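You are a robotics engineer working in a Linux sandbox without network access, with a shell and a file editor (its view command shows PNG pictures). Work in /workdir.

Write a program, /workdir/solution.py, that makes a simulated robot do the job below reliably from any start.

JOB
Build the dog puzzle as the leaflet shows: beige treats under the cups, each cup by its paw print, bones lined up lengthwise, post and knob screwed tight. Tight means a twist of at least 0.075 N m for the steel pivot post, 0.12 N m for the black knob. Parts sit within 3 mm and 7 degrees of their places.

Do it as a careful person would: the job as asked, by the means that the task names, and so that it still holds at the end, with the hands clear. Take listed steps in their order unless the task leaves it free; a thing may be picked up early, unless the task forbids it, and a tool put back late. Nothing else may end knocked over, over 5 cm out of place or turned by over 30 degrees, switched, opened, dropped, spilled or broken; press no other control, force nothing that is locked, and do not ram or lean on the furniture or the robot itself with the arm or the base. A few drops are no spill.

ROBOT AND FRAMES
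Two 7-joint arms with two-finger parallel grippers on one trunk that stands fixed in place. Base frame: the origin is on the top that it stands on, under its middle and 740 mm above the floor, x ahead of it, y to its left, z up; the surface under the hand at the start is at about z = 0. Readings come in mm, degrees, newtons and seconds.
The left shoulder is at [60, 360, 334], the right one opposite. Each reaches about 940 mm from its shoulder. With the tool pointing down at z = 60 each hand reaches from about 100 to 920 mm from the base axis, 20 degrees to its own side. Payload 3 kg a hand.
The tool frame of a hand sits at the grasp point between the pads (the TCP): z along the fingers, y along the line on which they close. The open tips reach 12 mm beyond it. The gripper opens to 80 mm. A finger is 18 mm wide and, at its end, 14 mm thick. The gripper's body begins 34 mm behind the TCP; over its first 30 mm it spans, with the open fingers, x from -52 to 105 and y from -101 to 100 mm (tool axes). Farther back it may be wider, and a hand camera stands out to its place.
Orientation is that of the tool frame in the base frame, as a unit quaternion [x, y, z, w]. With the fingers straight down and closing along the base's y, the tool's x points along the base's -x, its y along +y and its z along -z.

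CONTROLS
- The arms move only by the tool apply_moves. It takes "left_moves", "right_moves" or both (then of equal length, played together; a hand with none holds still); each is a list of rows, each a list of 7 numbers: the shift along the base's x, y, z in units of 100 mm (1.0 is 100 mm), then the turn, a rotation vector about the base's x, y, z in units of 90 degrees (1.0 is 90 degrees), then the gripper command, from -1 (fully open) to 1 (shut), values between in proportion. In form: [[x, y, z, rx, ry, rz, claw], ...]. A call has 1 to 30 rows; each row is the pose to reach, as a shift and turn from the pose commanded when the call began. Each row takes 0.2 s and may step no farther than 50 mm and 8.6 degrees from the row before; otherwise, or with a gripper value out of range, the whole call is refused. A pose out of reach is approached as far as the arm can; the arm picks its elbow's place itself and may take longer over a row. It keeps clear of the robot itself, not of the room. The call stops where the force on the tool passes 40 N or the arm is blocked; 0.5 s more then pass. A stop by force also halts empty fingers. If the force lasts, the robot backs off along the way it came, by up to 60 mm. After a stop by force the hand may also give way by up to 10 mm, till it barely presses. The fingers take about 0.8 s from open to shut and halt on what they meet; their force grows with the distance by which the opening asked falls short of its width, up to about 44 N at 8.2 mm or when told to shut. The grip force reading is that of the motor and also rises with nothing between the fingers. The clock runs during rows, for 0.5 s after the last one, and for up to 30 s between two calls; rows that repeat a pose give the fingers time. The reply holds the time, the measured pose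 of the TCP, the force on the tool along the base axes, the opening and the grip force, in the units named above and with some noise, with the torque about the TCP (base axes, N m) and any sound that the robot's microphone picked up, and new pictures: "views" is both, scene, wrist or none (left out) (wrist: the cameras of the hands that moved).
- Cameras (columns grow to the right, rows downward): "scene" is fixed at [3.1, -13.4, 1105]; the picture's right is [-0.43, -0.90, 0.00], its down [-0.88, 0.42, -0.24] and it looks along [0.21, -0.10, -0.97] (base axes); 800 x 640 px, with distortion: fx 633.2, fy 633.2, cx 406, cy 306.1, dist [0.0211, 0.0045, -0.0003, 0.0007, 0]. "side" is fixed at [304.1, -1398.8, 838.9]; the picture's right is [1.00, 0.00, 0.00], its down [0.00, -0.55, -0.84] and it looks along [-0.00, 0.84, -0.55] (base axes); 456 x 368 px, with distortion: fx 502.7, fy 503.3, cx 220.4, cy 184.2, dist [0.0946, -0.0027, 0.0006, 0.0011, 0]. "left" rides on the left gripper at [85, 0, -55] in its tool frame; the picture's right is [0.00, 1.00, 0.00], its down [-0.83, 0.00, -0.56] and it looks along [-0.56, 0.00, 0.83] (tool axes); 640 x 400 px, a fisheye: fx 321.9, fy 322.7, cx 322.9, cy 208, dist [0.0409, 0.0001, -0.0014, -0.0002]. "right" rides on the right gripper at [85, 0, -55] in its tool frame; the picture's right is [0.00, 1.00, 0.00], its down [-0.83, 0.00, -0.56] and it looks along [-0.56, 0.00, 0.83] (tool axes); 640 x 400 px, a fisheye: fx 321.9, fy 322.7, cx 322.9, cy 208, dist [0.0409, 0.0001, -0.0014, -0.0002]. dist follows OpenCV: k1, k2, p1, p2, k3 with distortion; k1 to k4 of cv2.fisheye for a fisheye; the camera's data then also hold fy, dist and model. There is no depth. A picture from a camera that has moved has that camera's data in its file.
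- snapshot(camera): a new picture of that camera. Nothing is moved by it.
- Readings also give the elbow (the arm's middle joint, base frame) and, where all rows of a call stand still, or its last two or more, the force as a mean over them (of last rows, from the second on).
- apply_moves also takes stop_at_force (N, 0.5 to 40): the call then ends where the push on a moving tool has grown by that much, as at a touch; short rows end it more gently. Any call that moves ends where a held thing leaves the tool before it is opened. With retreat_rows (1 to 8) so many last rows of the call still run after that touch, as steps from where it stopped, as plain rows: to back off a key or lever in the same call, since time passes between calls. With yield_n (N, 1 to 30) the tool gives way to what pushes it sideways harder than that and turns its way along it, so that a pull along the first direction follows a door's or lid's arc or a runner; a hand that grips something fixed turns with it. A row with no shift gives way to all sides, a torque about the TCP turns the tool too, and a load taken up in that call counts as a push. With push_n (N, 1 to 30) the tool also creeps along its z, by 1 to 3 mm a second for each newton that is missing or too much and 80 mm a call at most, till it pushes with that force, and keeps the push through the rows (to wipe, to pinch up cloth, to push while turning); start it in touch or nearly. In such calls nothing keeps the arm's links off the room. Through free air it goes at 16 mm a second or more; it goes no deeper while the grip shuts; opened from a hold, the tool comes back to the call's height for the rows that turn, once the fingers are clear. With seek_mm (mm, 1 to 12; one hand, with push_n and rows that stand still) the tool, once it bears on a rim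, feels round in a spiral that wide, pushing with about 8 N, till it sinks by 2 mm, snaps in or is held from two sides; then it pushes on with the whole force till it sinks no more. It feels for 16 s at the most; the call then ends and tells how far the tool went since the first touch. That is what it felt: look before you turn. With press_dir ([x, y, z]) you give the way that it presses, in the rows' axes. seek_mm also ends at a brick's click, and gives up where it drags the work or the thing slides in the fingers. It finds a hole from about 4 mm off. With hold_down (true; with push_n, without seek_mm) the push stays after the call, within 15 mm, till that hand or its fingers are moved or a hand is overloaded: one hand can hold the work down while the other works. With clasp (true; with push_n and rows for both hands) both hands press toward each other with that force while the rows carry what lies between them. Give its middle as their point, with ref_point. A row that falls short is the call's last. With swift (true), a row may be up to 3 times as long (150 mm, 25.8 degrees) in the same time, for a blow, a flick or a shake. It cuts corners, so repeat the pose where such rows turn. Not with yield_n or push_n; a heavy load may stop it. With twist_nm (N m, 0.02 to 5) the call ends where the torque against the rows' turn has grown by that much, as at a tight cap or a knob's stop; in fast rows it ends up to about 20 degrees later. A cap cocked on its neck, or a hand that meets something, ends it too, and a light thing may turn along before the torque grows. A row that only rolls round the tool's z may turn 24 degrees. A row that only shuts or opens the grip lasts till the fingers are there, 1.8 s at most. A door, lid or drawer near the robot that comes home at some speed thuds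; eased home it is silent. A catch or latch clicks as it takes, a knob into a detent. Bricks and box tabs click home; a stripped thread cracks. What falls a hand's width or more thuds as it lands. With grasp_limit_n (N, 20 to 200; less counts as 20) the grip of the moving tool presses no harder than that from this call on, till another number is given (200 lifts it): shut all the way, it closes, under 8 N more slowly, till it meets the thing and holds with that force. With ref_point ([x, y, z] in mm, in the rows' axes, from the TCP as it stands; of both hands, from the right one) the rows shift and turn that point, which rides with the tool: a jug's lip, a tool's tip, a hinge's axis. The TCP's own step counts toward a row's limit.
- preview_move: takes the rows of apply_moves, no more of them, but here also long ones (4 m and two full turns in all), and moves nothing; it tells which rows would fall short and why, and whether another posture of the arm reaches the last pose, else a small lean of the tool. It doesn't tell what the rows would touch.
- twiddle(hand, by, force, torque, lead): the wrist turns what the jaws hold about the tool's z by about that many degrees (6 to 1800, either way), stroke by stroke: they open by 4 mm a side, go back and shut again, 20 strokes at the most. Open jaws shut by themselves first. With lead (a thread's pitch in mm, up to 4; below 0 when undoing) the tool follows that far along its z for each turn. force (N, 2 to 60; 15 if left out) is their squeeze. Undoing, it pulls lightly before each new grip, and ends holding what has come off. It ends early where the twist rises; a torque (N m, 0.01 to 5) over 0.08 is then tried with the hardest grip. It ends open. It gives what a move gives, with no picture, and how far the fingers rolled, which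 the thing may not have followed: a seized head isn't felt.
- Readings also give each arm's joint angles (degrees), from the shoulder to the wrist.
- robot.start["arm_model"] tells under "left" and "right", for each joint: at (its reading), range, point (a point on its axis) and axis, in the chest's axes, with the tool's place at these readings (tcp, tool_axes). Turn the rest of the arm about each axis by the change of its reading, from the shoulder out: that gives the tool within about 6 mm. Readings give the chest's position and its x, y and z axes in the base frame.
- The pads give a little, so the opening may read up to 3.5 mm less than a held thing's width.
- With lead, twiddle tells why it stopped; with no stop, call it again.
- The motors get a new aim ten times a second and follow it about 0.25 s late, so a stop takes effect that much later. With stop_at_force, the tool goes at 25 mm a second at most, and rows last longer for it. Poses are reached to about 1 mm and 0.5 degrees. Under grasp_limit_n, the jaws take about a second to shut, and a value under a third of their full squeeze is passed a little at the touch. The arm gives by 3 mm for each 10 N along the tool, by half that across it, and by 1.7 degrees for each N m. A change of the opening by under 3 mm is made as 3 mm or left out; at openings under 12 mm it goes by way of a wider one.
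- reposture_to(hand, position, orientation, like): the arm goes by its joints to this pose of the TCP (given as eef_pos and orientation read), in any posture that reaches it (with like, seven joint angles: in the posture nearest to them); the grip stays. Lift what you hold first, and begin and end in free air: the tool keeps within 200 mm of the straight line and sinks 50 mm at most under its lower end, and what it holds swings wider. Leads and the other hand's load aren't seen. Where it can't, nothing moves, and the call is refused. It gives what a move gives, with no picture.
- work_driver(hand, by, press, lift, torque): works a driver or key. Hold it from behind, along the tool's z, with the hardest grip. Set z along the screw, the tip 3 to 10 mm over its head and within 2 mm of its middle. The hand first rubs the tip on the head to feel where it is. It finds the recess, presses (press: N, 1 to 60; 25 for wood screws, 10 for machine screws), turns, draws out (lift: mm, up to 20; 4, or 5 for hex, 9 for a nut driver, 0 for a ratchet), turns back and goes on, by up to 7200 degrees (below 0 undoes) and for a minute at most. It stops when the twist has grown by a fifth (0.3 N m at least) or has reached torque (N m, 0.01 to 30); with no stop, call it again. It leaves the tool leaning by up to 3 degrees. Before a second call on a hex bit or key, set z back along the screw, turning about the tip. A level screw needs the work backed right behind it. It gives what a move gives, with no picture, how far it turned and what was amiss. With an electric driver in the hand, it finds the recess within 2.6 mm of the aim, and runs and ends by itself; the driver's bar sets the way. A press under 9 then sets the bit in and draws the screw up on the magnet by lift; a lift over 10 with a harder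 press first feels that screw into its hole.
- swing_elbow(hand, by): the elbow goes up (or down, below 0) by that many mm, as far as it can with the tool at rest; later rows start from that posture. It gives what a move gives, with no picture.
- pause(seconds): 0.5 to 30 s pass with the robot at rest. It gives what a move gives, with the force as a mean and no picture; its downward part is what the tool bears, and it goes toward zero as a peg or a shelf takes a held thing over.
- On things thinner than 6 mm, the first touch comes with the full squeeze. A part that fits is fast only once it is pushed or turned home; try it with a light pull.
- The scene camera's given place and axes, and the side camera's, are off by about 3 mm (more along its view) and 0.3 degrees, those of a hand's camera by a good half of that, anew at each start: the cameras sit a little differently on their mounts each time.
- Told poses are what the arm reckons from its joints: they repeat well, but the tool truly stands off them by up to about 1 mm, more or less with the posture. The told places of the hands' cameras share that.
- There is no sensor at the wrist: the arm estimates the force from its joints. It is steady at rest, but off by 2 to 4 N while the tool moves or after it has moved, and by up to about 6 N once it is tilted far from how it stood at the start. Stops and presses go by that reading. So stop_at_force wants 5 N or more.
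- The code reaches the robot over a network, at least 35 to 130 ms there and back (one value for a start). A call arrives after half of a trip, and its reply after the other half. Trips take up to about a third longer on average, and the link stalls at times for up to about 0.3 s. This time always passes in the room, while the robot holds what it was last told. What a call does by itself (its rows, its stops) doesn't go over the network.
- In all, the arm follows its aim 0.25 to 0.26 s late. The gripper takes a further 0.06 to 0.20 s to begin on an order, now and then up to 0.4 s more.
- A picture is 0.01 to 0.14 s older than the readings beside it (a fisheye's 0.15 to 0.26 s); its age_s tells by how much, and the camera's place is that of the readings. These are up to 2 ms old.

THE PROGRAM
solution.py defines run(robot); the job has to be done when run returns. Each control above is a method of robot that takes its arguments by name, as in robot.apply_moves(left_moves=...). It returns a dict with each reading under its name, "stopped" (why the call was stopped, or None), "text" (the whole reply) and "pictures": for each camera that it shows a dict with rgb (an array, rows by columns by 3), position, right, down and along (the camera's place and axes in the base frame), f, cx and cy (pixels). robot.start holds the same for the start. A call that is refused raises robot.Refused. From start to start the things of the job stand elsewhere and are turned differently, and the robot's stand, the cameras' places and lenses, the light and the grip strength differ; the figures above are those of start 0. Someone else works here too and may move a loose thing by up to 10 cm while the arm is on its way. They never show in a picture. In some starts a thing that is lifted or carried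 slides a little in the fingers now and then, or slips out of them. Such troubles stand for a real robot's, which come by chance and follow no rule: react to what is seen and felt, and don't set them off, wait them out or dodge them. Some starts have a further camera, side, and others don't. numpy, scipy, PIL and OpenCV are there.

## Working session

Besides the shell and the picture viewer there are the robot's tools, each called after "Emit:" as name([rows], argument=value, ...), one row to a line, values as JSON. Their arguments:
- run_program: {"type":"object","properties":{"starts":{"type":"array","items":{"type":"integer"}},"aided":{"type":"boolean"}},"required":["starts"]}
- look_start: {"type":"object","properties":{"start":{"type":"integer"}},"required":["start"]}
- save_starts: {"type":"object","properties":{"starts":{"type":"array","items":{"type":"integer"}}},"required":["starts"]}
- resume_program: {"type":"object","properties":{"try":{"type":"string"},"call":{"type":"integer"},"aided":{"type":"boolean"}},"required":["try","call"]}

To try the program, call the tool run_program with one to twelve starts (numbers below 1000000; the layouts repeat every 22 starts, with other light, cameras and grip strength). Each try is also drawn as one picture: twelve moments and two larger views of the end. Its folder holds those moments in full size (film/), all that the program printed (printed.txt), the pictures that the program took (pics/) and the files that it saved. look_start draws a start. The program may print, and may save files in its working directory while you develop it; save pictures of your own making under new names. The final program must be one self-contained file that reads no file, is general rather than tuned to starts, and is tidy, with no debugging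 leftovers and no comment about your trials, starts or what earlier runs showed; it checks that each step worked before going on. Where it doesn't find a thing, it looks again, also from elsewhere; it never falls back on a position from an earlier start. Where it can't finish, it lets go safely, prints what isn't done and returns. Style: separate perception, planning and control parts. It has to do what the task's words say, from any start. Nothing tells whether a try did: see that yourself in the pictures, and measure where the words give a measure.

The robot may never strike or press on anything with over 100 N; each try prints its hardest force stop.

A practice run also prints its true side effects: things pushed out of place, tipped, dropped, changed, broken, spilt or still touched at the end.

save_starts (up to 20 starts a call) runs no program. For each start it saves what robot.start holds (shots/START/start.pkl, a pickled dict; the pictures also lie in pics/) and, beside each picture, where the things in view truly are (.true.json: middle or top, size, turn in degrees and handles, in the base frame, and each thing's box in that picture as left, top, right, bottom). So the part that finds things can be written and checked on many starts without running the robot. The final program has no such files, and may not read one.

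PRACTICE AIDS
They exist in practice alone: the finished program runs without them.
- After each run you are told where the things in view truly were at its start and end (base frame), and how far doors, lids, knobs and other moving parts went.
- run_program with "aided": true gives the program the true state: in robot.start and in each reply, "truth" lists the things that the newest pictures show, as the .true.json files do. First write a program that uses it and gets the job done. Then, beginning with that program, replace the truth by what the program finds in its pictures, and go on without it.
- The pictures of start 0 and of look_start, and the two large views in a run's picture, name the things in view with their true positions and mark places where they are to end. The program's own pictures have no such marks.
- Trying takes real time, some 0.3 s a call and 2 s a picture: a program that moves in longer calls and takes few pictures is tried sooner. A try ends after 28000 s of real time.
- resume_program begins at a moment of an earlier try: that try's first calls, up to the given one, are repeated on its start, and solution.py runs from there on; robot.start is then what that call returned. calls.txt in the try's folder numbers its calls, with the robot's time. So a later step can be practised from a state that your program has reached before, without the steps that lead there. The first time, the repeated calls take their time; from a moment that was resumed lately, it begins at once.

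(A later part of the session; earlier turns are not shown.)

```bash
cd /workdir && sed -n 68,160p src/b_see.py; cat src/c_kin.py
```

```text
    def screen(self, outline, distance):
        mask = cv2.fillConvexPoly(np.zeros(self.clear.shape, np.uint8), cv2.convexHull(np.rint(outline).astype(np.int32)), 1)
        np.minimum(self.clear, distance, out=self.clear, where=mask > 0)

    def cover(self, points):
        """Rule out what lies behind the solid that these points span."""
        ahead = points[(points - self.eye) @ self.pose[:3, 2] > 1]
        if len(ahead) > 2:
            self.screen(self.project(ahead), length(ahead - self.eye).min() - 15)

    def cover_balls(self, middles, radii):
        for middle, radius in zip(middles, radii):
            if (middle - self.eye) @ self.pose[:3, 2] > radius:
                self.screen(circle(1.1 * radius * self.scale(middle) + 2, 16, self.project(middle)),
                            length(middle - self.eye) - radius)

    def without(self, solids):
        """This view with what lies behind these solids ruled out."""
        view = copy.copy(self)
        view.clear = self.clear.copy()
        for points in solids:
            view.cover(points)
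        return view

    def shows(self, points):
        return sample(self.clear, np.rint(self.project(points))) > length(points - self.eye)

    @staticmethod
    def contrast(one, other):
        return length((one - other) * (1, 1.3, 1.3)) / ((one[..., 0] + other[..., 0]) / 2 + 20)

    def find_cast(self):
        """The camera's colour cast, told from the table, which fills most of a view from high up."""
        spots = lifted(lattice(np.arange(150, 500, 8), np.arange(-400, 400, 8)), 0)
        chroma = sample(self.logs, self.project(spots[self.shows(spots)]))[:, 1:]
        bluish = chroma[chroma[:, 1] < np.percentile(chroma[:, 1], 60)]
        return np.median(bluish, 0) - TABLE_CHROMA

    @property
    def colours(self):
        """Hue, saturation and brightness over that of the table near by, and how like the table each pixel is."""
        if self._colours is None:
            if self.cast is None:
                self.cast = self.find_cast()
            chroma = (self.logs[..., 1:] - self.cast).astype(np.float32)
            table = within(length(chroma - TABLE_CHROMA), (-1, 0.14), 0.06).astype(np.float32) * (self.clear == FAR)
            small = cv2.resize(np.dstack([table * self.logs[..., 0], table]), None, fx=0.25, fy=0.25,
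                               interpolation=cv2.INTER_AREA)
            sums = (cv2.GaussianBlur(small, (0, 0), 6) + 0.02 * cv2.GaussianBlur(small, (0, 0), 25)
                    + 1e-4 * small.mean((0, 1)) + 1e-8 * np.float32([self.logs[..., 0].mean() - 0.3, 1]))
            ground = cv2.resize(sums[..., 0] / sums[..., 1], table.shape[::-1])
            hue = np.degrees(np.arctan2(chroma[..., 1], chroma[..., 0])) % 360
            self._colours = hue, length(chroma), self.logs[..., 0] - ground, table
        return self._colours

    def likeness(self, tint):
        """For each pixel, how well it agrees with a tint, from 0 to 1."""
        hue, saturation, light, _ = self.colours
        like = within(saturation, (tint.saturation[0] or -1, tint.saturation[1]), 0.08) * within(light, tint.light, 0.25)
        return like * within(hue, tint.hue, 8) if tint.hue != (0, 360) else like

    def plan(self, image, area, z, cell):
        """The image laid out on a level plane (x down the rows), and where that plane is in sight."""
        xs, ys = (np.arange(low, high, cell) for low, high in area.T)
        points = lifted(lattice(xs, ys), z).reshape(len(xs), len(ys), 3)
        seen = self.shows(points)
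        return sample(image.astype(np.float32), self.project(points)) * seen, seen

    def find_edges(self, lines, reach):
        """Look across each line element for the nearest strong edge: its pixel, normal, offset and strength."""
        pixels = self.project(lines[:, :3])
        normals = unit(self.project(lines[:, :3] + 0.1 * lines[:, 3:]) - pixels)[:, ::-1] * (1, -1)
        span = np.ceil(np.clip(reach * np.median(self.scale(lines[:, :3])), 2, 24))
        steps = np.arange(-span - 1.5, span + 1.6, 0.5)
        strip = sample(self.sharp, pixels[:, None] + steps[:, None] * normals[:, None])
        slope, steps = self.contrast(strip[:, 4:], strip[:, :-4]), steps[2:-2]
        peaks = (slope[:, 1:-1] >= slope[:, :-2]) & (slope[:, 1:-1] >= slope[:, 2:])
        merit = slope[:, 1:-1] * peaks * np.exp(-0.5 * (steps[1:-1] / span) ** 2)
        best = merit.argmax(1) + 1
        before, peak, after = (slope[np.arange(len(lines)), best + k] for k in (-1, 0, 1))
        offsets = steps[best] + np.clip(0.25 * (before - after) / np.minimum(before - 2 * peak + after, -1e-9), -1, 1)
        return pixels + offsets[:, None] * normals, normals, offsets, merit.max(1) / max(self.grain, 0.012)

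    def visible_edges(self, shape, pose):
        """The edges of a shape that this view can show, in the shape's own axes, and their share of all."""
        lines = shape.edges(carry(inverse(pose), self.eye))
        shown = self.shows(carry(pose, lines[:, :3]))
        return lines[shown], shown.mean()


@dataclass
class Fit:
# =============================================================================
# Planning
# =============================================================================


def tool_poses(places, yaws, pitches):
    """Tool poses, in bulk.  At pitch 0 the fingers point down; above 0 the hand leans to its camera's side."""
    places = np.atleast_2d(places)
    angles = np.stack(np.broadcast_arrays(yaws, 180 - np.asarray(pitches), places[:, 0])[:2], 1)
    poses = np.tile(np.eye(4), (len(angles), 1, 1))
    poses[:, :3, :3] = Rotation.from_euler("ZY", angles, degrees=True).as_matrix()
    poses[:, :3, 3] = places
    return poses


def tool_pose(place, yaw=0.0, pitch=0.0):
    return tool_poses(place, yaw, pitch)[0]


def heading(tools):
    return np.degrees(np.arctan2(-tools[..., 0, 1], tools[..., 1, 1]))


def pitch_of(tool):
    return np.degrees(np.arctan2(-tool[2, 0], -tool[2, 2]))


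def tip_drop(pitch):
    """How far the finger tips reach below the TCP."""
    return 12 * np.cos(np.radians(pitch)) + 9 * abs(np.sin(np.radians(pitch)))


def hand_boxes(opening):
    """The hand as boxes in tool axes, each (low, high); y counts to both sides.  The first two are the fingers."""
    half = opening / 2
    return np.array([[(-10, half, -10), (10, half + 14, 12)],
                     [(-11, half, -38), (11, half + 27, -10)],
                     [(-23, -70, -105), (23, 70, -37)],         # the body
                     [(-19, -102, -105), (19, 102, -37)],
                     [(-52, -21, -110), (-20, 21, -49)],        # the box on its back
                     [(65, -22, -90), (105, 22, -43)],          # the camera
                     [(20, -12, -110), (70, 12, -80)],          # its bracket
                     [(-48, -48, -200), (48, 48, -105)]], float)


def corners(box):
    return lattice(*box.T)


def box_gaps(points, boxes):
    """How far points in tool axes lie outside each of these boxes of the hand; below 0 inside."""
    boxes, points = boxes.astype(np.float32), points.astype(np.float32)
    points[:, 1] = abs(points[:, 1])
    beyond = abs(points[:, None] - boxes.mean(1)) - (boxes[:, 1] - boxes[:, 0]) / 2
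    return length(np.maximum(beyond, 0)) + np.minimum(beyond.max(-1), 0)


def stand_balls(shoulders):
    """The camera pole, which leans back, and the arms' bases as balls: their middles and radii."""
    pole = [(-0.2 * max(z - 60, 0), 0, z, 52 if z < 50 else 26) for z in range(10, 900, 30)]
    bracket = [(x, 0, 90, 24) for x in (-45, 20, 45)]
    bases = [(x, y, z, 72 if z < 150 else 60) for x, y, _ in shoulders for z in range(30, 280, 40)]
    balls = np.array(pole + bracket + bases, float)
    return balls[:, :3], balls[:, 3]


def robot_stand(shoulders):
    """Points round the robot's fixed parts, with the margin that the robot itself keeps from its arms' bases."""
    solids = [lifted(circle(52), z) for z in (0, 22, 45)]
    solids += [lifted(circle(28, 16, (-0.2 * (z - 60), 0)), z) for z in range(60, 500, 20)]
    solids.append(lattice(np.arange(-70, 67, 17), (-24, -8, 8, 24), (75, 90, 105)))
    for x, y, _ in shoulders:
        solids += [lifted(circle(np.interp(z, (25, 40, 145, 170), (94, 102, 102, 80)), 72, (x, y)), z) for z in range(0, 280, 10)]
        solids.append(lattice(np.arange(-154, -20, 14.5), (-104, 104), (0, 20, 40, 60)) + (x, y, 0))
    return np.vstack(solids)


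ELBOW_UP = (0, 10, 0, 120, 0, 50, 0)
CRAMPED = np.array([(0, 31, 35, 120, -17, 50, 0), (0, 52, 70, 120, -35, 50, 0),         # the elbow swung aside
                    (0, 75, 67, 162, -90, 110, 0),                                      # and folded
                    (0, 25, 20, 158, 140, -10, 0), (0, 25, -20, 158, 140, -10, 0)])     # the wrist turned over
BRANCHES = np.vstack([ELBOW_UP, CRAMPED, CRAMPED * (1, 1, -1, 1, -1, 1, 1)])


class Kinematics:
    """One arm's joints, from the robot's own model.  All methods take many postures at once."""

    UPPER_ARM, LOWER_ARM = slice(0, 8), slice(8, 22)     # among the balls

    def __init__(self, start, side):
        model = start["arm_model"][side]
        chest = frame(start["chest position"])
        chest[:3, :3] = np.array(start["chest axes"]).T
        self.at = np.array(model["at"], float)
        self.low, self.high = np.array(model["range"], float).T
        self.points = carry(chest, model["point"])
        self.axes = unit(np.array(model["axis"]) @ chest[:3, :3].T)
        self.tool = frame(start[side + "_eef_pos"], Rotation.from_quat(start[side + "_orientation"]).as_rotvec(degrees=True))
        self.shoulder = self.points[0]
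        self.cross = np.cross(np.eye(3)[None], self.axes[:, None])

    def chain(self, joints):
        """The tool's poses, and the points and axes of the joints."""
        angles = np.radians(joints - self.at)[..., None, None]
        turns = np.eye(3) + np.sin(angles) * self.cross + (1 - np.cos(angles)) * (self.cross @ self.cross)
        turn, shift = np.tile(np.eye(3), (len(joints), 1, 1)), np.zeros((len(joints), 3))
        points, axes = np.zeros((2, len(joints), 7, 3))
        for k in range(7):
            points[:, k], axes[:, k] = turn @ self.points[k] + shift, turn @ self.axes[k]
            turn = turn @ turns[:, k]
            shift = points[:, k] - turn @ self.points[k]
        links = np.tile(np.eye(4), (len(joints), 1, 1))
        links[:, :3, :3], links[:, :3, 3] = turn, shift
        return links @ self.tool, points, axes

    def errors(self, joints, goals):
        """What the tool lacks of its goals (in m and rad), and how the joints act on that."""
        tools, points, axes = self.chain(joints)
        turn = Rotation.from_matrix(goals[:, :3, :3] @ tools[:, :3, :3].transpose(0, 2, 1)).as_rotvec()
        slopes = np.concatenate([np.cross(axes, origin(tools)[:, None] - points) / 1000, axes], 2)
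        return np.c_[(origin(goals) - origin(tools)) / 1000, turn], slopes.transpose(0, 2, 1)

    def solve(self, goals, like=ELBOW_UP):
        """The postures that reach these poses with the elbow and the wrist lying as in the given ones."""
        def bearing(points):
            return np.degrees(np.arctan2(*(points - self.shoulder)[:, 1::-1].T))

        joints = np.zeros((len(goals), 7)) + like
        wrists = origin(goals) - 200 * goals[:, :3, 2]
        joints[:, 0] = wrapped(bearing(wrists) - bearing(self.chain(joints)[1][:, 6])) * self.axes[0, 2]
        tools, _, axes = self.chain(joints)
        joints[:, 6] += wrapped(heading(goals) - heading(tools)) * np.sign(axes[:, 6, 2])
        joints = self.follow(joints, goals, 16, held=[2])
        middle = (self.low[6] + self.high[6]) / 2
        joints[:, 6] = middle + wrapped(joints[:, 6] - middle)
        return joints

    def follow(self, joints, goals, rounds=8, held=()):
        """The postures that reach the goals from these with the least motion, as the robot's rows do."""
        for _ in range(rounds):
            error, slopes = self.errors(joints, goals)
            slopes[:, :, held] = 0
            back = slopes.transpose(0, 2, 1)
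            step = np.degrees(back @ np.linalg.solve(slopes @ back + 1e-5 * np.eye(6), error[..., None]))[..., 0]
            joints = joints + step / np.maximum(abs(step).max(1, keepdims=True) / 25, 1)
        return joints

    def leeway(self, joints, goals):
        """Degrees to the nearest joint limit or singular posture; -inf where the posture misses its goal."""
        low = np.maximum(self.low, [-180, -180, -180, 34, -180, -180, -360])      # the elbow is straight at 27
        room = np.minimum(np.minimum(joints - low, self.high - joints).min(-1), length(joints[..., [1, 5]]) / 1.5)
        return np.where(length(self.errors(joints, goals)[0]) < 2e-3, room, -np.inf)

    def balls(self, joints):
        """The middles of balls that enclose the arm and its hand, for each posture, and the balls' radii."""
        tools, points, axes = self.chain(np.atleast_2d(joints))
        shoulder, upper, elbow, wrist, flange = (points[:, k] for k in (0, 2, 3, 4, 6))
        across, along, tcp = tools[:, :3, 1], tools[:, :3, 2], origin(tools)
        bulge = -np.sign(self.shoulder[1]) * axes[:, 5]
        forearm = wrist - 380 * axes[:, 4] * np.sign(((wrist - elbow) * axes[:, 4]).sum(1, keepdims=True))
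        links = [(shoulder - 75 * axes[:, 1], shoulder + 75 * axes[:, 1], 3, 59),
                 (shoulder + (upper - shoulder) / 4, upper, 5, 62),
                 (elbow - 56 * axes[:, 3], elbow + 56 * axes[:, 3], 3, 60),
                 (forearm, wrist, 6, 62),
                 (0.6 * wrist + 0.4 * forearm + 60 * bulge, wrist + 80 * bulge, 3, 50),
                 (flange - 140 * along, flange - 20 * along, 3, 56),
                 (tcp - 70 * along - 68 * across, tcp - 70 * along + 68 * across, 4, 40),
                 (tcp - 64 * along + 85 * tools[:, :3, 0], tcp - 20 * along, 2, 36)]
        middles = np.concatenate([np.linspace(a, b, count, axis=1) for a, b, count, _ in links], 1)
        return middles, np.concatenate([[radius] * count for _, _, count, radius in links])
```

```bash
cd /workdir && cat src/d_plan.py
```

```text
PITCHES = (0, -8, 8, -16, 16, -24, 24, -31, 29, -38, -45)
FULL_OPENING = 80.0
HOVER = 75.0            # of the hand over its work, when it looks
CLUTTER = 40.0          # a travelling hand keeps clear of this height everywhere, for loose parts may have been moved
WALL_GAP = 80.0         # the arms stay within this of the table's left edge
PARKED = {"left": tool_pose((400, 330, 600)), "right": tool_pose((400, -330, 600))}


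class Obstacles:
    """What a hand and its arm must keep clear of while the other arm is parked."""

    def __init__(self, world, arms, ignoring=()):
        parts = [part for part in world.parts() if not any(
            part.kind is other.kind and apart(part.pose, other.pose) < 15 for other in ignoring)]
        self.shoulders = shoulders = [arm.kinematics.shoulder for arm in arms]
        things = np.vstack([world.leaflet, *(part.skin for part in parts)])
        self.points = np.vstack([robot_stand(shoulders), things])
        tall, (middles, radii) = things[things[:, 2] > 70][::7], stand_balls(shoulders)
        self.fixed = np.vstack([tall, middles]), np.r_[np.full(len(tall), 10), radii]
        self.parked = {arm: other.kinematics.balls(other.parked_posture) for arm, other in zip(arms, arms[::-1])}
        self.wall = world.left_edge + WALL_GAP

    def room(self, tools, opening, load=None, station=None, floor=0.0):
        """The least gap round the hand, and round a load (points in tool axes), at each of these poses.

        At a station, what lies lower than the finger tips doesn't count against the fingers,
        and what stands on its axis (the post, under a part that goes over it) not at all.
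        """
        boxes, points = hand_boxes(opening), self.points
        if load is not None:
            boxes = np.vstack([boxes, [[load.min(0), load.max(0)]]])
        if station is not None:
            points = points[length(points[:, :2] - origin(station.pose)[:2]) > 8]
        spread = np.vstack([corners(box) * (1, side, 1) for box in boxes[0 if station is None else 2:] for side in (1, -1)])
        gaps = []
        for tool in tools:
            near = points[abs(points - carry(tool, (0, 0, -60))).max(1) < 170]
            gap = box_gaps((near - origin(tool)) @ tool[:3, :3], boxes)
            if station is not None:
                gap[near[:, 2] < tool[2, 3] - tip_drop(pitch_of(tool)) - 0.5, :2] = np.inf
            outer = carry(tool, spread)
            gaps.append(min(gap.min(initial=60), outer[:, 2].min() - floor, self.wall - outer[:, 1].max()))
        return np.array(gaps)

    def arm_room(self, arm, postures):
        """For each posture, the least gap between the arm and the other arm or the room."""
        middles, radii = arm.kinematics.balls(postures)
        lower = Kinematics.LOWER_ARM
        gaps = [(np.minimum(self.wall - middles[..., 1], middles[..., 2] - 45) - radii)[:, lower].min(1)]
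        for link, (others, other_radii) in ((lower, self.fixed), (slice(None), self.parked[arm])):
            distances = length(middles[:, link, None] - np.expand_dims(others, -3))
            gaps.append((distances - radii[link, None] - other_radii).min((1, 2)))
        return np.min(gaps, 0)


def shortage(value, wanted, least):
    """A cost that grows from 0 at the wanted value to 10 at the least one, and forbids what is below."""
    return np.where(value < least, np.inf, 10 * np.clip((wanted - value) / (wanted - least), 0, 1) ** 2)


@dataclass(frozen=True)
class Grip:
    """How the hand takes a part.  The closing fingers bring it to their middle and square it up."""
    width: float            # between the pads
    pitch: float
    offset: float = 0.0     # of the TCP from the part's middle, along the pads
    side: float = 0.0       # and across them
    skew: float = 0.0

    @property
    def closed(self):
        return Grip(self.width, self.pitch, self.offset)

    @property
    def cost(self):
        return min(abs(self.offset), 6) + abs(self.side) / 2 + abs(self.skew) / 2


def list_grips(kind, rough=False):
    """The grips for a kind of part.  Rough ones will do where it is only shifted on the table."""
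    width = kind.grip_width
    grips = [Grip(width, pitch) for pitch in PITCHES]
    if kind.shape.period and rough:
        grips += [Grip(LOBE_WIDTH, pitch, offset) for pitch in PITCHES for offset in (-LOBE, LOBE)]
        grips += [Grip(width, pitch, skew=skew) for pitch in PITCHES for skew in (-22, 22)]
    elif not kind.shape.period and kind is not POST:
        side = (FULL_OPENING - 2 * kind.shape.radius) / 2 - 3.5
        grips += [Grip(width, pitch, offset, way * side) for pitch in (13, 20, 25, 29) for offset, way in ((-6, 0), (-9, -1), (-9, 1))]
    return grips


@dataclass
class Stance:
    """A pose of the tool at its work, and the arm's posture over it."""
    cost: float
    tool: np.ndarray
    posture: np.ndarray


@dataclass
class Station:
    """Where a part is to be taken or set down, told by the part's pose there."""
    kind: Kind
    pose: np.ndarray
    gap: float = 7.0        # between the part and each open finger

    def opening(self, grip):
        return FULL_OPENING if grip.side or grip.skew else grip.width + 2 * self.gap

    def tools(self, grip):
        """The poses in which the tool can hold the part here."""
        yaws = np.arange(0, 360, self.kind.shape.period or (5 if grip.offset else 15))
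        aside = np.exp(1j * np.radians(yaws)) * complex(grip.offset, grip.side)
        places = lifted(np.c_[aside.real, aside.imag], self.kind.tip_height + tip_drop(grip.pitch))
        return self.pose @ tool_poses(places, yaws + grip.skew, grip.pitch)

    def stances(self, arm, grip, obstacles):
        """The stances that the arm can take here with this grip, the cheapest first."""
        tools, kinematics = self.tools(grip), arm.kinematics
        load = carry(inverse(tools[0]) @ self.pose, self.kind.shape.skin)
        if box_gaps(load, hand_boxes(self.opening(grip))[0 if grip.skew else 2:]).min() < 3:
            return []
        cramps = 2 * shortage(obstacles.room(tools, self.opening(grip), station=self), 15, 2.5)
        tools, cramps = tools[cramps < np.inf], cramps[cramps < np.inf]
        if not len(tools):
            return []
        near_base = min(length(origin(self.pose)[:2] - shoulder[:2]) for shoulder in obstacles.shoulders) < 330
        branches = BRANCHES if near_base else BRANCHES[:1]
        goals = np.tile(tools, (len(branches), 1, 1))
        low = kinematics.solve(goals, np.repeat(branches, len(tools), 0))
        high = kinematics.follow(low, raised(goals, HOVER))
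        costs = np.tile(cramps, len(branches)) + abs(low[:, 2]) / 14 + abs(low[:, 4]) // 110 * 12 + shortage(np.minimum(
            kinematics.leeway(low, goals), kinematics.leeway(high, raised(goals, HOVER))), 15, 3)
        open_ = costs < np.inf
        if open_.any():
            costs[open_] += shortage(np.minimum(*(obstacles.arm_room(arm, part[open_]) for part in (low, high))), 25, 2)
        best = costs.reshape(len(branches), -1).argmin(0) * len(tools) + np.arange(len(tools))
        return sorted((Stance(costs[k], goals[k], high[k]) for k in best if costs[k] < np.inf), key=lambda stance: stance.cost)


@dataclass
class Transfer:
    """A way for one arm to bring a part from one station to another."""
    cost: float
    arm: "Arm"
    grip: Grip
    pick: Stance
    place: Stance


def list_transfers(arms, source, target, obstacles, grips):
    """Yields the transfers between two stations that reach and obstacles allow, the cheapest first."""
    lean_cost = 0.8 if target.kind in (POST, KNOB) else 0.25
    choices = [(lean_cost * abs(grip.pitch) + grip.cost + 2 * arm.parked, arm, grip)
               for arm in arms for grip in grips]
    waiting = []
    for base, arm, grip in sorted(choices, key=lambda choice: choice[0]):
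        while waiting and waiting[0].cost <= base:
            yield waiting.pop(0)
        picks = source.stances(arm, grip, obstacles)
        places = target.stances(arm, grip.closed, obstacles) if picks else []
        for pick in picks if places else []:
            ends = [Transfer(base + pick.cost + place.cost + travel_cost(arm.joints, pick.posture, place.posture),
                             arm, grip, pick, place) for place in places]
            waiting += sorted(ends, key=lambda transfer: transfer.cost)[::3 if len(ends) > 4 else 1][:3]
        waiting.sort(key=lambda transfer: transfer.cost)
    yield from waiting


def travel_cost(*postures):
    return abs(np.diff(postures, axis=0)).max(1).sum() / 80


def screwing_cost(posture):
    """Screwing wants the last joint in the middle of its range, and the elbow neither folded up nor swung aside."""
    return abs(posture[6] + 45) / 12 + max(posture[3] - 155, 0) * 1.5 + abs(posture[2]) / 10


def retreats(arm, posture, shoulders):
    """Postures on the way from this one up and into the open: (the distance gone, the postures passed)."""
    kinematics = arm.kinematics
    tool = kinematics.chain(posture[None])[0][0]
    from_base = min(((origin(tool) - shoulder) * (1, 1, 0) for shoulder in shoulders), key=length)
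    to_middle = np.array([380, np.clip(tool[1, 3], -150, 150), tool[2, 3]]) - origin(tool)
    way_out = unit(from_base if length(from_base) < 280 else to_middle)
    yield 0, []
    for rise, pull in ((50, 0), (40, 70), (110, 0), (100, 130), (60, 200), (200, 100)):
        goal = shifted(tool, rise * UP + pull * way_out)[None]
        via = kinematics.follow(posture[None], goal, 12)
        if kinematics.leeway(via, goal)[0] > 1:
            yield rise + pull, [via[0]]
    for back, unfold in ((5, 12), (12, 25), (0, 35), (25, 15)):
        via = posture - (0, back, 0, unfold, 0, 0, 0)
        if via[3] > 40:
            yield 30 + length(origin(kinematics.chain(via[None])[0][0]) - origin(tool)), [via]


def plan_route(arm, start, goal, obstacles, opening, load=None, detour=0):
    """Postures to pass, each along a straight line in the joints, from one posture to another.  None if no way is clear.

    With a detour, the way leaves and nears its ends from at least that far off.
    """
    def gaps(postures):
        tools = arm.kinematics.chain(postures)[0]
        return np.c_[obstacles.room(tools, opening, load, floor=CLUTTER), obstacles.arm_room(arm, postures)]

    def clear(one, other):
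        key = one.tobytes(), other.tobytes()
        if key not in known:
            postures = np.linspace(one, other, 3 + int(length((other - one) * (1, 1, 1, 1, 0.5, 0.5, 0.25)) / 2.5))
            nearness = np.stack([np.exp(-abs(postures - end).max(1, keepdims=True) / 40) for end in (start, goal)])
            wanted = np.maximum(usual - (nearness * lacks[:, None]).max(0), np.minimum(at_ends.min(0), 4) - 2)
            known[key] = all((gaps(postures[k::4]) > wanted[k::4]).all() for k in range(3, -1, -1) if k < len(postures))
        return known[key]

    known, usual, at_ends = {}, np.array([25, 8]), gaps(np.array([start, goal]))
    lacks = np.maximum(usual + 3 - at_ends, 0) * 1.3
    detours = itertools.product(*([way for way in retreats(arm, end, obstacles.shoulders) if way[0] >= detour] for end in (start, goal)))
    for (_, outward), (_, inward) in sorted(detours, key=lambda pair: pair[0][0] + pair[1][0]):
        route = [start, *outward, *inward, goal]
        if all(clear(one, other) for one, other in zip(route, route[1:])):
            return route[1:]
    return None


def gentle_legs(kinematics, start, end):
    """A straight move of the joints, cut into legs on which the tool neither strays nor sags much."""
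    places = origin(kinematics.chain(np.linspace(start, end, 9))[0])
    stray = length(places - np.linspace(places[0], places[-1], 9)).max()
    if stray < 110 and min(places[0, 2], places[-1, 2]) - places[:, 2].min() < 25:
        return [end]
    middle = (start + end) / 2
    return gentle_legs(kinematics, start, middle) + gentle_legs(kinematics, middle, end)


@dataclass
class Errand:
    """The next thing to do: take this part to this station."""
    part: Part
    transfer: Transfer
    station: Station
    staging: bool = False       # whether it is only set down there, to be taken anew
    quarry: Part = None         # a treat at that station, to be slid out from there under the cup that is taken
    path: list = None           # the cup's poses for that


def scoops(place, outward):
    """Ways for a cup to get over a treat beside an arm's base: the cup's poses, and the side to which it can slide on.

    Where the rim has no room behind the treat, the cup comes in askew and its low side draws the treat off the base.
    """
    yield [upright(place + out * outward + z * UP) for out, z in ((12, 24), (6.5, 20), (6.5, 2.5))], outward
    for along in (np.cross(UP, outward), np.cross(outward, UP)):
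        yield [frame(place + out * outward + ahead * along + z * UP, 20 * np.cross(along, UP))
               for out, ahead, z in ((22, -14, 30), (14, -14, 24), (14, -14, 14), (14, 14, 13), (14, 14, 10))], along


class Planner:
    """Chooses which part is taken next, by which arm, and how."""

    def __init__(self, world, arms):
        self.world, self.arms = world, arms
        self.failed = []        # the arms and tool poses that have been tried in vain

    def obstacles(self, *ignoring):
        return Obstacles(self.world, self.arms, ignoring)

    def from_bases(self, pose):
        """The level offset of a pose from the nearer arm's base."""
        return min(((origin(pose) - arm.kinematics.shoulder) * (1, 1, 0) for arm in self.arms), key=length)

    @staticmethod
    def among(tried, arm, tool):
        return any(owner is arm and max(map(length, motion(other, tool))) < 9 for owner, other in tried)

    def workable(self, source, target, grips, ignoring=(), patience=30, suits=bool):
        """The best transfer that suits, has clear ways and hasn't failed before, or None."""
        with_part, without_part, tried = self.obstacles(), self.obstacles(source, *ignoring), list(self.failed)
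        for transfer in list_transfers(self.arms, source, target, without_part, grips):
            arm, pick, place = transfer.arm, transfer.pick, transfer.place
            if self.among(tried, arm, pick.tool) or self.among(tried, arm, place.tool) or not suits(transfer):
                continue
            load = carry(inverse(place.tool) @ target.pose, source.kind.shape.skin)
            if not plan_route(arm, arm.joints, pick.posture, with_part, max(arm.width, source.opening(transfer.grip))):
                tried.append((arm, pick.tool))
            elif plan_route(arm, pick.posture, place.posture, without_part, transfer.grip.width, load):
                return transfer
            patience -= 1
            if not patience:
                break
        return None

    def errand(self, parts, target):
        """The way to get one of these parts to the target or, failing that, to where it is easier to take."""
        parts = sorted(parts, key=lambda part: (-min(230, length(self.from_bases(part.pose))), apart(part.pose, target.pose)))
        for way, part in itertools.product((self.direct, self.raked, self.staged), parts):
            errand = way(part, target)
            if errand:
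                return errand
        raise Setback(f"no arm can take the {target.kind.name} where it lies")

    def direct(self, part, target):
        transfer = self.workable(Station(part.kind, part.pose), target, list_grips(part.kind))
        return transfer and Errand(part, transfer, target)

    def handy(self, kind, pose, target, obstacles):
        """Whether a part that lay here could well be brought to the target."""
        transfers = list_transfers(self.arms, Station(kind, pose), target, obstacles, list_grips(kind)[:len(PITCHES)])
        return any(transfer.cost < 40 for transfer in itertools.islice(transfers, 1))

    def staged(self, part, target):
        """Set the part down on the way, for another grip or the other arm."""
        source, obstacles = Station(part.kind, part.pose), self.obstacles(part)
        grips = [grip for grip in list_grips(part.kind, True) if any(source.stances(arm, grip, obstacles) for arm in self.arms)]
        for station in self.free_stations(part, obstacles)[:60:3] if grips and part.kind is not POST else []:
            if self.handy(part.kind, station.pose, target, obstacles):
                transfer = self.workable(source, station, grips, patience=5)
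                if transfer:
                    return Errand(part, transfer, station, staging=True)
        return None

    def free_stations(self, part, obstacles):
        """Free places on the table where one arm can set a part down for either arm to take up, the handiest first."""
        shape, board = part.kind.shape, self.world.board.pose
        spots = lattice(np.arange(170, 520, 25), board[1, 3] + np.arange(-550, 451, 25))
        low = obstacles.points[obstacles.points[:, 2] < 110, :2]
        stations = []
        for spot, yaw in itertools.product(spots, (0, 45, 90, 135) if shape.period else (0,)):
            pose = upright((*spot, 0), yaw)
            outline = carry(pose, lifted(np.vstack([shape.outline[::6], (0, 0)]), 0))[:, :2]
            gap = length(low[abs(low - spot).max(1) < shape.radius + 45, None] - outline).min(initial=45)
            if gap > 22:
                strain = sum(((length(spot - arm.kinematics.shoulder[:2]) - 520) / 120) ** 2 for arm in self.arms)
                stations.append((strain + (45 - gap) / 5 + apart(pose, part.pose) / 300, Station(part.kind, pose, 5.0)))
        return [station for _, station in sorted(stations, key=lambda pair: pair[0])]

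    def raked(self, part, target):
        """Slide a treat out of a nook under a cup, which the hand can hold from higher up and farther off."""
        cups = [cup for kind in CUPS for cup in self.world.best(kind) if part.kind.shape is TREAT]
        cups.sort(key=lambda cup: -min(300, length(self.from_bases(cup.pose))))
        grips = [Grip(CUPS[0].grip_width, pitch, offset) for pitch in (0, 16, 24, 30, 36) for offset in (0, -7)]
        obstacles = self.obstacles(part)

        def clear_path(transfer):
            kinematics, place = transfer.arm.kinematics, transfer.place
            for path in paths:
                tools = np.array(stepped(path[0], [*path, raised(path[-1], HOVER)], 12, 90)) @ inverse(path[0]) @ place.tool
                postures = kinematics.follow(np.tile(place.posture, (len(tools), 1)), tools)
                if kinematics.leeway(postures, tools).min() > 4 and obstacles.room(tools, transfer.grip.width).min() > 2.5:
                    return path
            return None

        for way, side in scoops(origin(part.pose), unit(self.from_bases(part.pose))) if cups else []:
            paths = self.slides(way, side, obstacles)
            for cup in cups if paths else []:
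                station = Station(cup.kind, way[0], 0.0)
                transfer = self.workable(Station(cup.kind, cup.pose), station, grips, [part], 10, clear_path)
                if transfer:
                    return Errand(cup, transfer, station, quarry=part, path=clear_path(transfer))
        return None

    def slides(self, way, side, obstacles):
        """The paths on which a cup can slide on from the end of a way into the open, the best first."""
        low, found = obstacles.points[obstacles.points[:, 2] < 25, :2], []
        for slide in np.vstack([lifted(circle(reach, 18), 0) for reach in (30, 45, 60, 90, 130)]):
            path = [*way, shifted(way[-1], slide)]
            gaps = length(low[:, None] - origin(np.array(stepped(way[0], path, 8, 90)))[:, :2]).min(0) - CUP.radius
            before, after = (length(self.from_bases(pose)) for pose in path[-2:])
            if gaps.min() > 2 and unit(slide) @ side > -0.2 and after - before > 0.4 * length(slide):
                found.append((max(200 - after, 0) + max(25 - gaps[-1], 0) + length(slide) / 5, path))
        return [path for _, path in sorted(found, key=lambda pair: pair[0])]

    def stance(self, arms, station, grip, load=None, extra=lambda stance: 0):
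        """The best arm and stance at a station that there is a way to."""
        obstacles = self.obstacles(station)
        choices = [(stance.cost + extra(stance) + 2 * arm.parked + travel_cost(arm.joints, stance.posture), arm, stance)
                   for arm in arms for stance in station.stances(arm, grip, obstacles) if not self.among(self.failed, arm, stance.tool)]
        for _, arm, stance in sorted(choices, key=lambda choice: choice[0])[:12]:
            if plan_route(arm, arm.joints, stance.posture, obstacles, arm.width, load):
                return arm, stance
        raise Setback(f"no hand can get to the place of the {station.kind.name}")

    def lookouts(self, spot, height):
        """Yields arms and stances for looking down at a spot on the table from this height, the handiest first."""
        found, obstacles = [], self.obstacles()
        for arm, (aside, pitch) in itertools.product(self.arms, ((0, -15), (110, 0))):
            yaws = np.arange(0, 360, 30.0)
            tools = tool_poses(lifted(spot + circle(aside, len(yaws)), height), yaws, pitch)
            postures = arm.kinematics.solve(tools)
            costs = (shortage(arm.kinematics.leeway(postures, tools), 20, 8) + shortage(obstacles.arm_room(arm, postures), 40, 12)
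                     + shortage(obstacles.room(tools, FULL_OPENING), 50, 25) + aside / 30 + 4 * arm.parked)
            found += [(arm, Stance(cost + travel_cost(arm.joints, posture), tool, posture))
                      for cost, tool, posture in zip(costs, tools, postures) if cost < np.inf]
        for arm, stance in sorted(found, key=lambda pair: pair[1].cost)[:5]:
            if plan_route(arm, arm.joints, stance.posture, obstacles, arm.width):
                yield arm, stance
```

```bash
cd /workdir && cat src/e_control.py; cat mk.sh; cat dev/harness.py
```

```text
# =============================================================================
# Control
# =============================================================================


class Setback(Exception):
    """A step didn't work; it may be tried again."""


class Declined(Setback):
    """The robot refused a call; nothing has moved."""


class Dropped(Setback):
    """The part left the fingers."""


class Displaced(Setback):
    """The puzzle isn't where it was."""


def slipped(stopped):
    return "left the tool" in (stopped or "")


class Body:
    """The robot as a whole: its last readings, its two arms, and the calls that move them."""

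    def __init__(self, robot):
        self.robot, self.readings = robot, robot.start
        self.arms = [Arm(self, side) for side in ("left", "right")]

    def call(self, control, **arguments):
        try:
            self.readings = getattr(self.robot, control)(**arguments)
        except self.robot.Refused as refusal:
            raise Declined(f"{control} was refused: {refusal}") from refusal
        return self.readings

    def play(self, ways, look=False, **guards):
        """Run the arms through these poses, a row to each.  Returns why that was stopped, or None."""
        count = max(map(len, ways.values()))
        ways = {arm: way + way[-1:] * (count - len(way) + 2 * look) for arm, way in ways.items()}
        while True:
            size = min(arm.rows_in_reach(way) for arm, way in ways.items())
            final = size == len(next(iter(ways.values())))
            moves = {arm.side + "_moves": arm.rows(way[:size]) for arm, way in ways.items()}
            stopped = self.call("apply_moves", **moves, **guards, views="wrist" if look and final else "none")["stopped"]
            short = [arm for arm, way in ways.items() if not arm.arrived(way[size - 1], stopped or "push_n" in guards)]
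            if slipped(stopped):
                raise Dropped("the part slipped out of the fingers")
            if short and not stopped and "push_n" not in guards:
                stopped = "the arm fell short"
            if stopped or final:
                return stopped
            ways = {arm: way[size:] for arm, way in ways.items()}

    def view(self, picture, mount=NO_MOUNT_ERROR, cast=None, riding=None):
        """A picture as a view, with the robot itself ruled out."""
        view = View(picture, mount, cast)
        view.cover_balls(*stand_balls([arm.kinematics.shoulder for arm in self.arms]))
        for arm in self.arms:
            (middles,), radii = arm.kinematics.balls(arm.joints)
            links = Kinematics.UPPER_ARM if arm is riding else slice(None)
            view.cover_balls(middles[links], radii[links])
            boxes = hand_boxes(arm.width)
            slices = [np.array([(-23, y, -50), (23, y + 34, -36)]) for y in np.arange(-102, 102, 34)]
            boxes = [*boxes[:2], *(boxes[:2] * (1, -1, 1)), *(slices if arm is riding else boxes[2:])]
            for box in boxes:
                view.cover(carry(arm.pose, corners(box)))
        return view


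class Arm:
    """One arm with its hand and its camera."""

    def __init__(self, body, side):
        self.body, self.side = body, side
        self.kinematics = Kinematics(body.readings, side)
        self.parked_posture = self.kinematics.solve(PARKED[side][None])[0]
        self.aim = self.pose
        self.opening = FULL_OPENING
        self.mount, self.cast = NO_MOUNT_ERROR, None

    def reading(self, name):
        return self.body.readings[f"{self.side}_{name}"]

    @property
    def pose(self):
        return frame(self.reading("eef_pos"), Rotation.from_quat(self.reading("orientation")).as_rotvec(degrees=True))

    @property
    def joints(self):
        return np.array(self.reading("joint angles"), float)

    @property
    def width(self):
        return self.reading("gripper_width")

    @property
    def parked(self):
        return length(origin(self.aim) - origin(PARKED[self.side])) < 30

    def rows(self, way):
        claw = 1 - 2 * self.opening / FULL_OPENING
        return [np.r_[shift / 100, turn / 90, claw].tolist() for shift, turn in (motion(self.aim, pose) for pose in way)]

    def rows_in_reach(self, way):
        """How many of these poses fit into one call."""
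        turns = [length(motion(self.aim, pose)[1]) for pose in way[:30]]
        return next((k for k, turn in enumerate(turns) if turn > 165), len(turns))

    def arrived(self, aim, interrupted):
        """Keep track of the commanded pose, which the rows count from, and tell whether the tool got there."""
        there = max(map(length, motion(aim, self.pose))) < 4
        self.aim = between(aim, self.pose, 0.4) if there and not interrupted else self.pose
        return there

    def way(self, poses, step=45.0):
        """The rows for a path, which rests for one row at each sharp corner."""
        way, before = [], self.aim
        for pose, after in zip(poses, [*poses[1:], poses[-1]]):
            way += stepped(before, [pose], step, 8.0)
            come, go = origin(pose) - origin(before), origin(after) - origin(pose)
            if min(length(come), length(go)) > 3 and unit(come) @ unit(go) < 0.5:
                way.append(pose)
            before = pose
        return way

    def go(self, *poses, step=45.0, look=False):
        """Move through free air; with look, return the view from there."""
        stopped = self.body.play({self: self.way(poses, step)}, look)
        if stopped:
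            raise Setback(f"the {self.side} arm was stopped: {stopped}")
        return self.last_view() if look else None

    def feel(self, *poses, step=2.5, force=6.0, look=False):
        """Move slowly and stop at a touch.  Returns whether the tool was held up."""
        return bool(self.body.play({self: self.way(poses, step)}, look, stop_at_force=force))

    def seek(self, reach, force):
        """Press down and feel round for a hole."""
        self.body.play({self: [self.aim] * 3}, push_n=force, seek_mm=reach, press_dir=[0, 0, -1])

    def set_fingers(self, opening, force=None):
        self.opening = opening
        self.body.play({self: [self.aim] * 2}, **({"grasp_limit_n": force} if force else {}))

    def last_view(self):
        view = self.body.view(self.body.readings["pictures"][self.side], self.mount, self.cast, self)
        self.cast = view.cast = view.find_cast() if self.cast is None else self.cast
        return view

    def look(self):
        self.body.play({self: [self.aim]}, look=True)
        return self.last_view()

    def leeway_at(self, pose):
        """The room left to the joints if the tool went straight to this pose."""
        return self.kinematics.leeway(self.kinematics.follow(self.joints[None], pose[None]), pose[None])[0]

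    def can_reach(self, pose):
        """Whether the robot's own preview finds the straight way to this pose in reach."""
        return "fall short" not in self.body.robot.preview_move(**{self.side + "_moves": self.rows([pose])})["text"]

    def swing(self, route, goal):
        """Move by the joints through these postures; the last one stands for the goal."""
        legs = [leg for start, end in zip([self.joints, *route], route) for leg in gentle_legs(self.kinematics, start, end)]
        for posture, pose in zip(legs, [*self.kinematics.chain(np.array(legs))[0][:-1], goal]):
            q0, t0 = self.joints, self.body.readings["time_s"]
            stopped = self.body.call("reposture_to", hand=self.side, position=origin(pose).tolist(), like=posture.tolist(),
                                     orientation=Rotation.from_matrix(pose[:3, :3]).as_quat().tolist())["stopped"]
            if abs(self.joints - posture).max() > 8: note("SWING", self.joints - posture, posture - q0, self.body.readings["time_s"] - t0)
            if not self.arrived(pose, stopped) or stopped:
                raise (Dropped if slipped(stopped) else Setback)(f"the {self.side} arm was stopped: {stopped}")

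    def twiddle(self, by, torque):
        """Screw what is between the fingers downward.  Returns whether it came tight."""
        reply = self.body.call("twiddle", hand=self.side, by=by, force=20, torque=torque, lead=THREAD_PITCH)
        self.aim, self.opening = self.pose, self.width
        return "rose to the torque" in (reply["stopped"] or "") + reply["text"]


#!/bin/sh
# ./mk.sh [TRY STEP [LAST_STEP]]  (resume from a checkpoint)
cd /workdir && cat src/a_parts.py src/b_see.py src/c_kin.py src/d_plan.py src/e_control.py src/f_job.py > tmp/core.py && cat tmp/core.py dev/harness.py > solution.py
if [ -n "$1" ]; then echo "RESUME = ('$1', $2, ${3:-99})" >> solution.py; grep "STEP $2 " runs/$1/log.txt; else echo "RESUME = None" >> solution.py; fi
python3 -c "import solution" && wc -l tmp/core.py


# ---------------- dev harness (not part of the final program) ----------------
import pickle as _pickle, time as _time, traceback as _tb
_LOG = []; _REC = []; _STATE = {'n': 0, 't': 0}
def _fmt(v):
    if isinstance(v, (np.ndarray, list, tuple)):
        try: return '[' + ' '.join(f'{float(x):.1f}' for x in np.ravel(v)) + ']'
        except Exception: return str(v)
    if isinstance(v, (float, np.floating)): return f'{v:.2f}'
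    return str(v)
def note(*a):
    _LOG.append(f"#{_STATE['n']} t{_STATE['t']:.0f} " + ' '.join(_fmt(v) for v in a))
class _Rec:
    def __init__(s, r): s._r = r; s.start = r.start; s.Refused = r.Refused; _REC.append(('start', None, s._slim(r.start)))
    def _slim(s, rep):
        d = dict(rep); d['pictures'] = {c: {k: v for k, v in p.items() if k != 'rgb'} for c, p in (rep.get('pictures') or {}).items()}
        return d
    def __getattr__(s, name):
        f = getattr(s._r, name)
        def g(**kw):
            _STATE['n'] += 1
            try: rep = f(**kw)
            except s.Refused as e:
                _REC.append((name, kw, str(e))); note('REFUSED', name, str(e)[:200]); raise
            _STATE['t'] = rep.get('time_s', _STATE['t']); _REC.append((name, kw, s._slim(rep)))
            if name == 'preview_move' and 'every row' not in rep['text']: note('   pv:', rep['text'][:230])
            if name == 'apply_moves' and rep.get('stopped') and 'stop_at_force' not in kw: note('   stopped:', rep['stopped'])
            if 'left the tool' in str(rep.get('stopped')):
                side = kw.get('hand') or ('left' if 'left_moves' in kw else 'right')
                note('SLIP', name, side, rep[side + '_eef_pos'], 'from', [r for _, _, r in _REC[:-1] if isinstance(r, dict) and 'time_s' in r and side + '_eef_pos' in r][-1][side + '_eef_pos'], 'w', rep[side + '_gripper_width'])
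            for t in rep.get('truth') or []:
                key = (t['name'], tuple(np.round(np.array(t['centre']) / 10)))
                if t.get('tilt', 0) > 12 and key not in _TILTED and t['centre'][2] < 70: _TILTED.add(key); note('TILTED', t['name'], t['centre'], t['tilt'], t['yaw'])
            return rep
        return g
_TILTED = set()
_KINDS = {k.name: k for k in (*LOOSE_KINDS, POST, BOARD)}
_CHECK = []
def _plain(v):
    if isinstance(v, Part): return ('PART', {k: _plain(x) for k, x in vars(v).items()})
    if isinstance(v, Kind): return ('KIND', v.name)
    if isinstance(v, list): return [_plain(x) for x in v]
    return v.copy() if isinstance(v, np.ndarray) else v
def _rich(v):
    if isinstance(v, tuple) and len(v) == 2 and isinstance(v[0], str):
        return _KINDS[v[1]] if v[0] == 'KIND' else Part(**{k: _rich(x) for k, x in v[1].items()})
    return [_rich(x) for x in v] if isinstance(v, list) else v
def _restore(b, c):
    b.world = World(np.eye(4), 0, None); vars(b.world).update({k: _rich(v) for k, v in c['world'].items()}); b.cups = _rich(c['cups']); b.planner = Planner(b.world, b.arms)
    for a, d in zip(b.arms, c['arms']): vars(a).update(d)
_fit = Builder.fit; _STATE['step'] = 0; _STATE['from'] = 0; _STATE['to'] = 99
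def _fit_saved(self, seat):
    k = _STATE['step']; _STATE['step'] += 1
    if not _STATE['from'] <= k <= _STATE['to']: return
    _CHECK.append(dict(step=k, call=_STATE['n'], world={a: _plain(v) for a, v in vars(self.world).items()}, cups=_plain(list(self.cups)),
                       arms=[{a: getattr(arm, a) for a in ('aim', 'opening', 'mount', 'cast')} for arm in self.arms], start=_STATE['start']))
    note('STEP', k, seat.kind.name)
    try: return _fit(self, seat)
    except Setback as e:
        if seat.kind.shape not in (TREAT, CUP) or self.load: raise
        note('FAILED', e)
Builder.fit = _fit_saved
def _run(robot):
    _STATE['start'] = _REC[0][2]
    if RESUME:
        c = [c for c in _pickle.load(open(f'/workdir/runs/{RESUME[0]}/check.pkl', 'rb')) if c['step'] == RESUME[1]][0]
        now = robot.start; robot.start = _STATE['start'] = c['start']; _STATE['from'] = RESUME[1]; _STATE['to'] = (RESUME + (99,))[2]
        _REC[0] = ('start', None, dict(c['start'], pictures=_REC[0][2]['pictures'])); _REC.extend([('skipped', None, {})] * c['call']); _STATE['n'] = c['call']
        def survey(self, attempt):
            self.body.readings = now; _restore(self, c)
            for a in self.arms: note('calib', a.side, a.mount)
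        Builder.survey = survey
    _run0(robot)
_run0 = run
def run(robot):
    t0 = _time.time(); c0 = _time.process_time()
    import builtins
    def _print(*a): note('PRINT', *a); builtins.print(*a)
    globals()['print'] = _print
    try: _run(_Rec(robot))
    except Exception:
        note('CRASH', _tb.format_exc()); builtins.print('CRASH', _tb.format_exc()[-400:])
    note('END real', _time.time() - t0, 'cpu', _time.process_time() - c0)
    open('log.txt', 'w').write('\n'.join(_LOG) + '\n'); _pickle.dump(_REC, open('rec.pkl', 'wb')); _pickle.dump(_CHECK, open('check.pkl', 'wb'))
```

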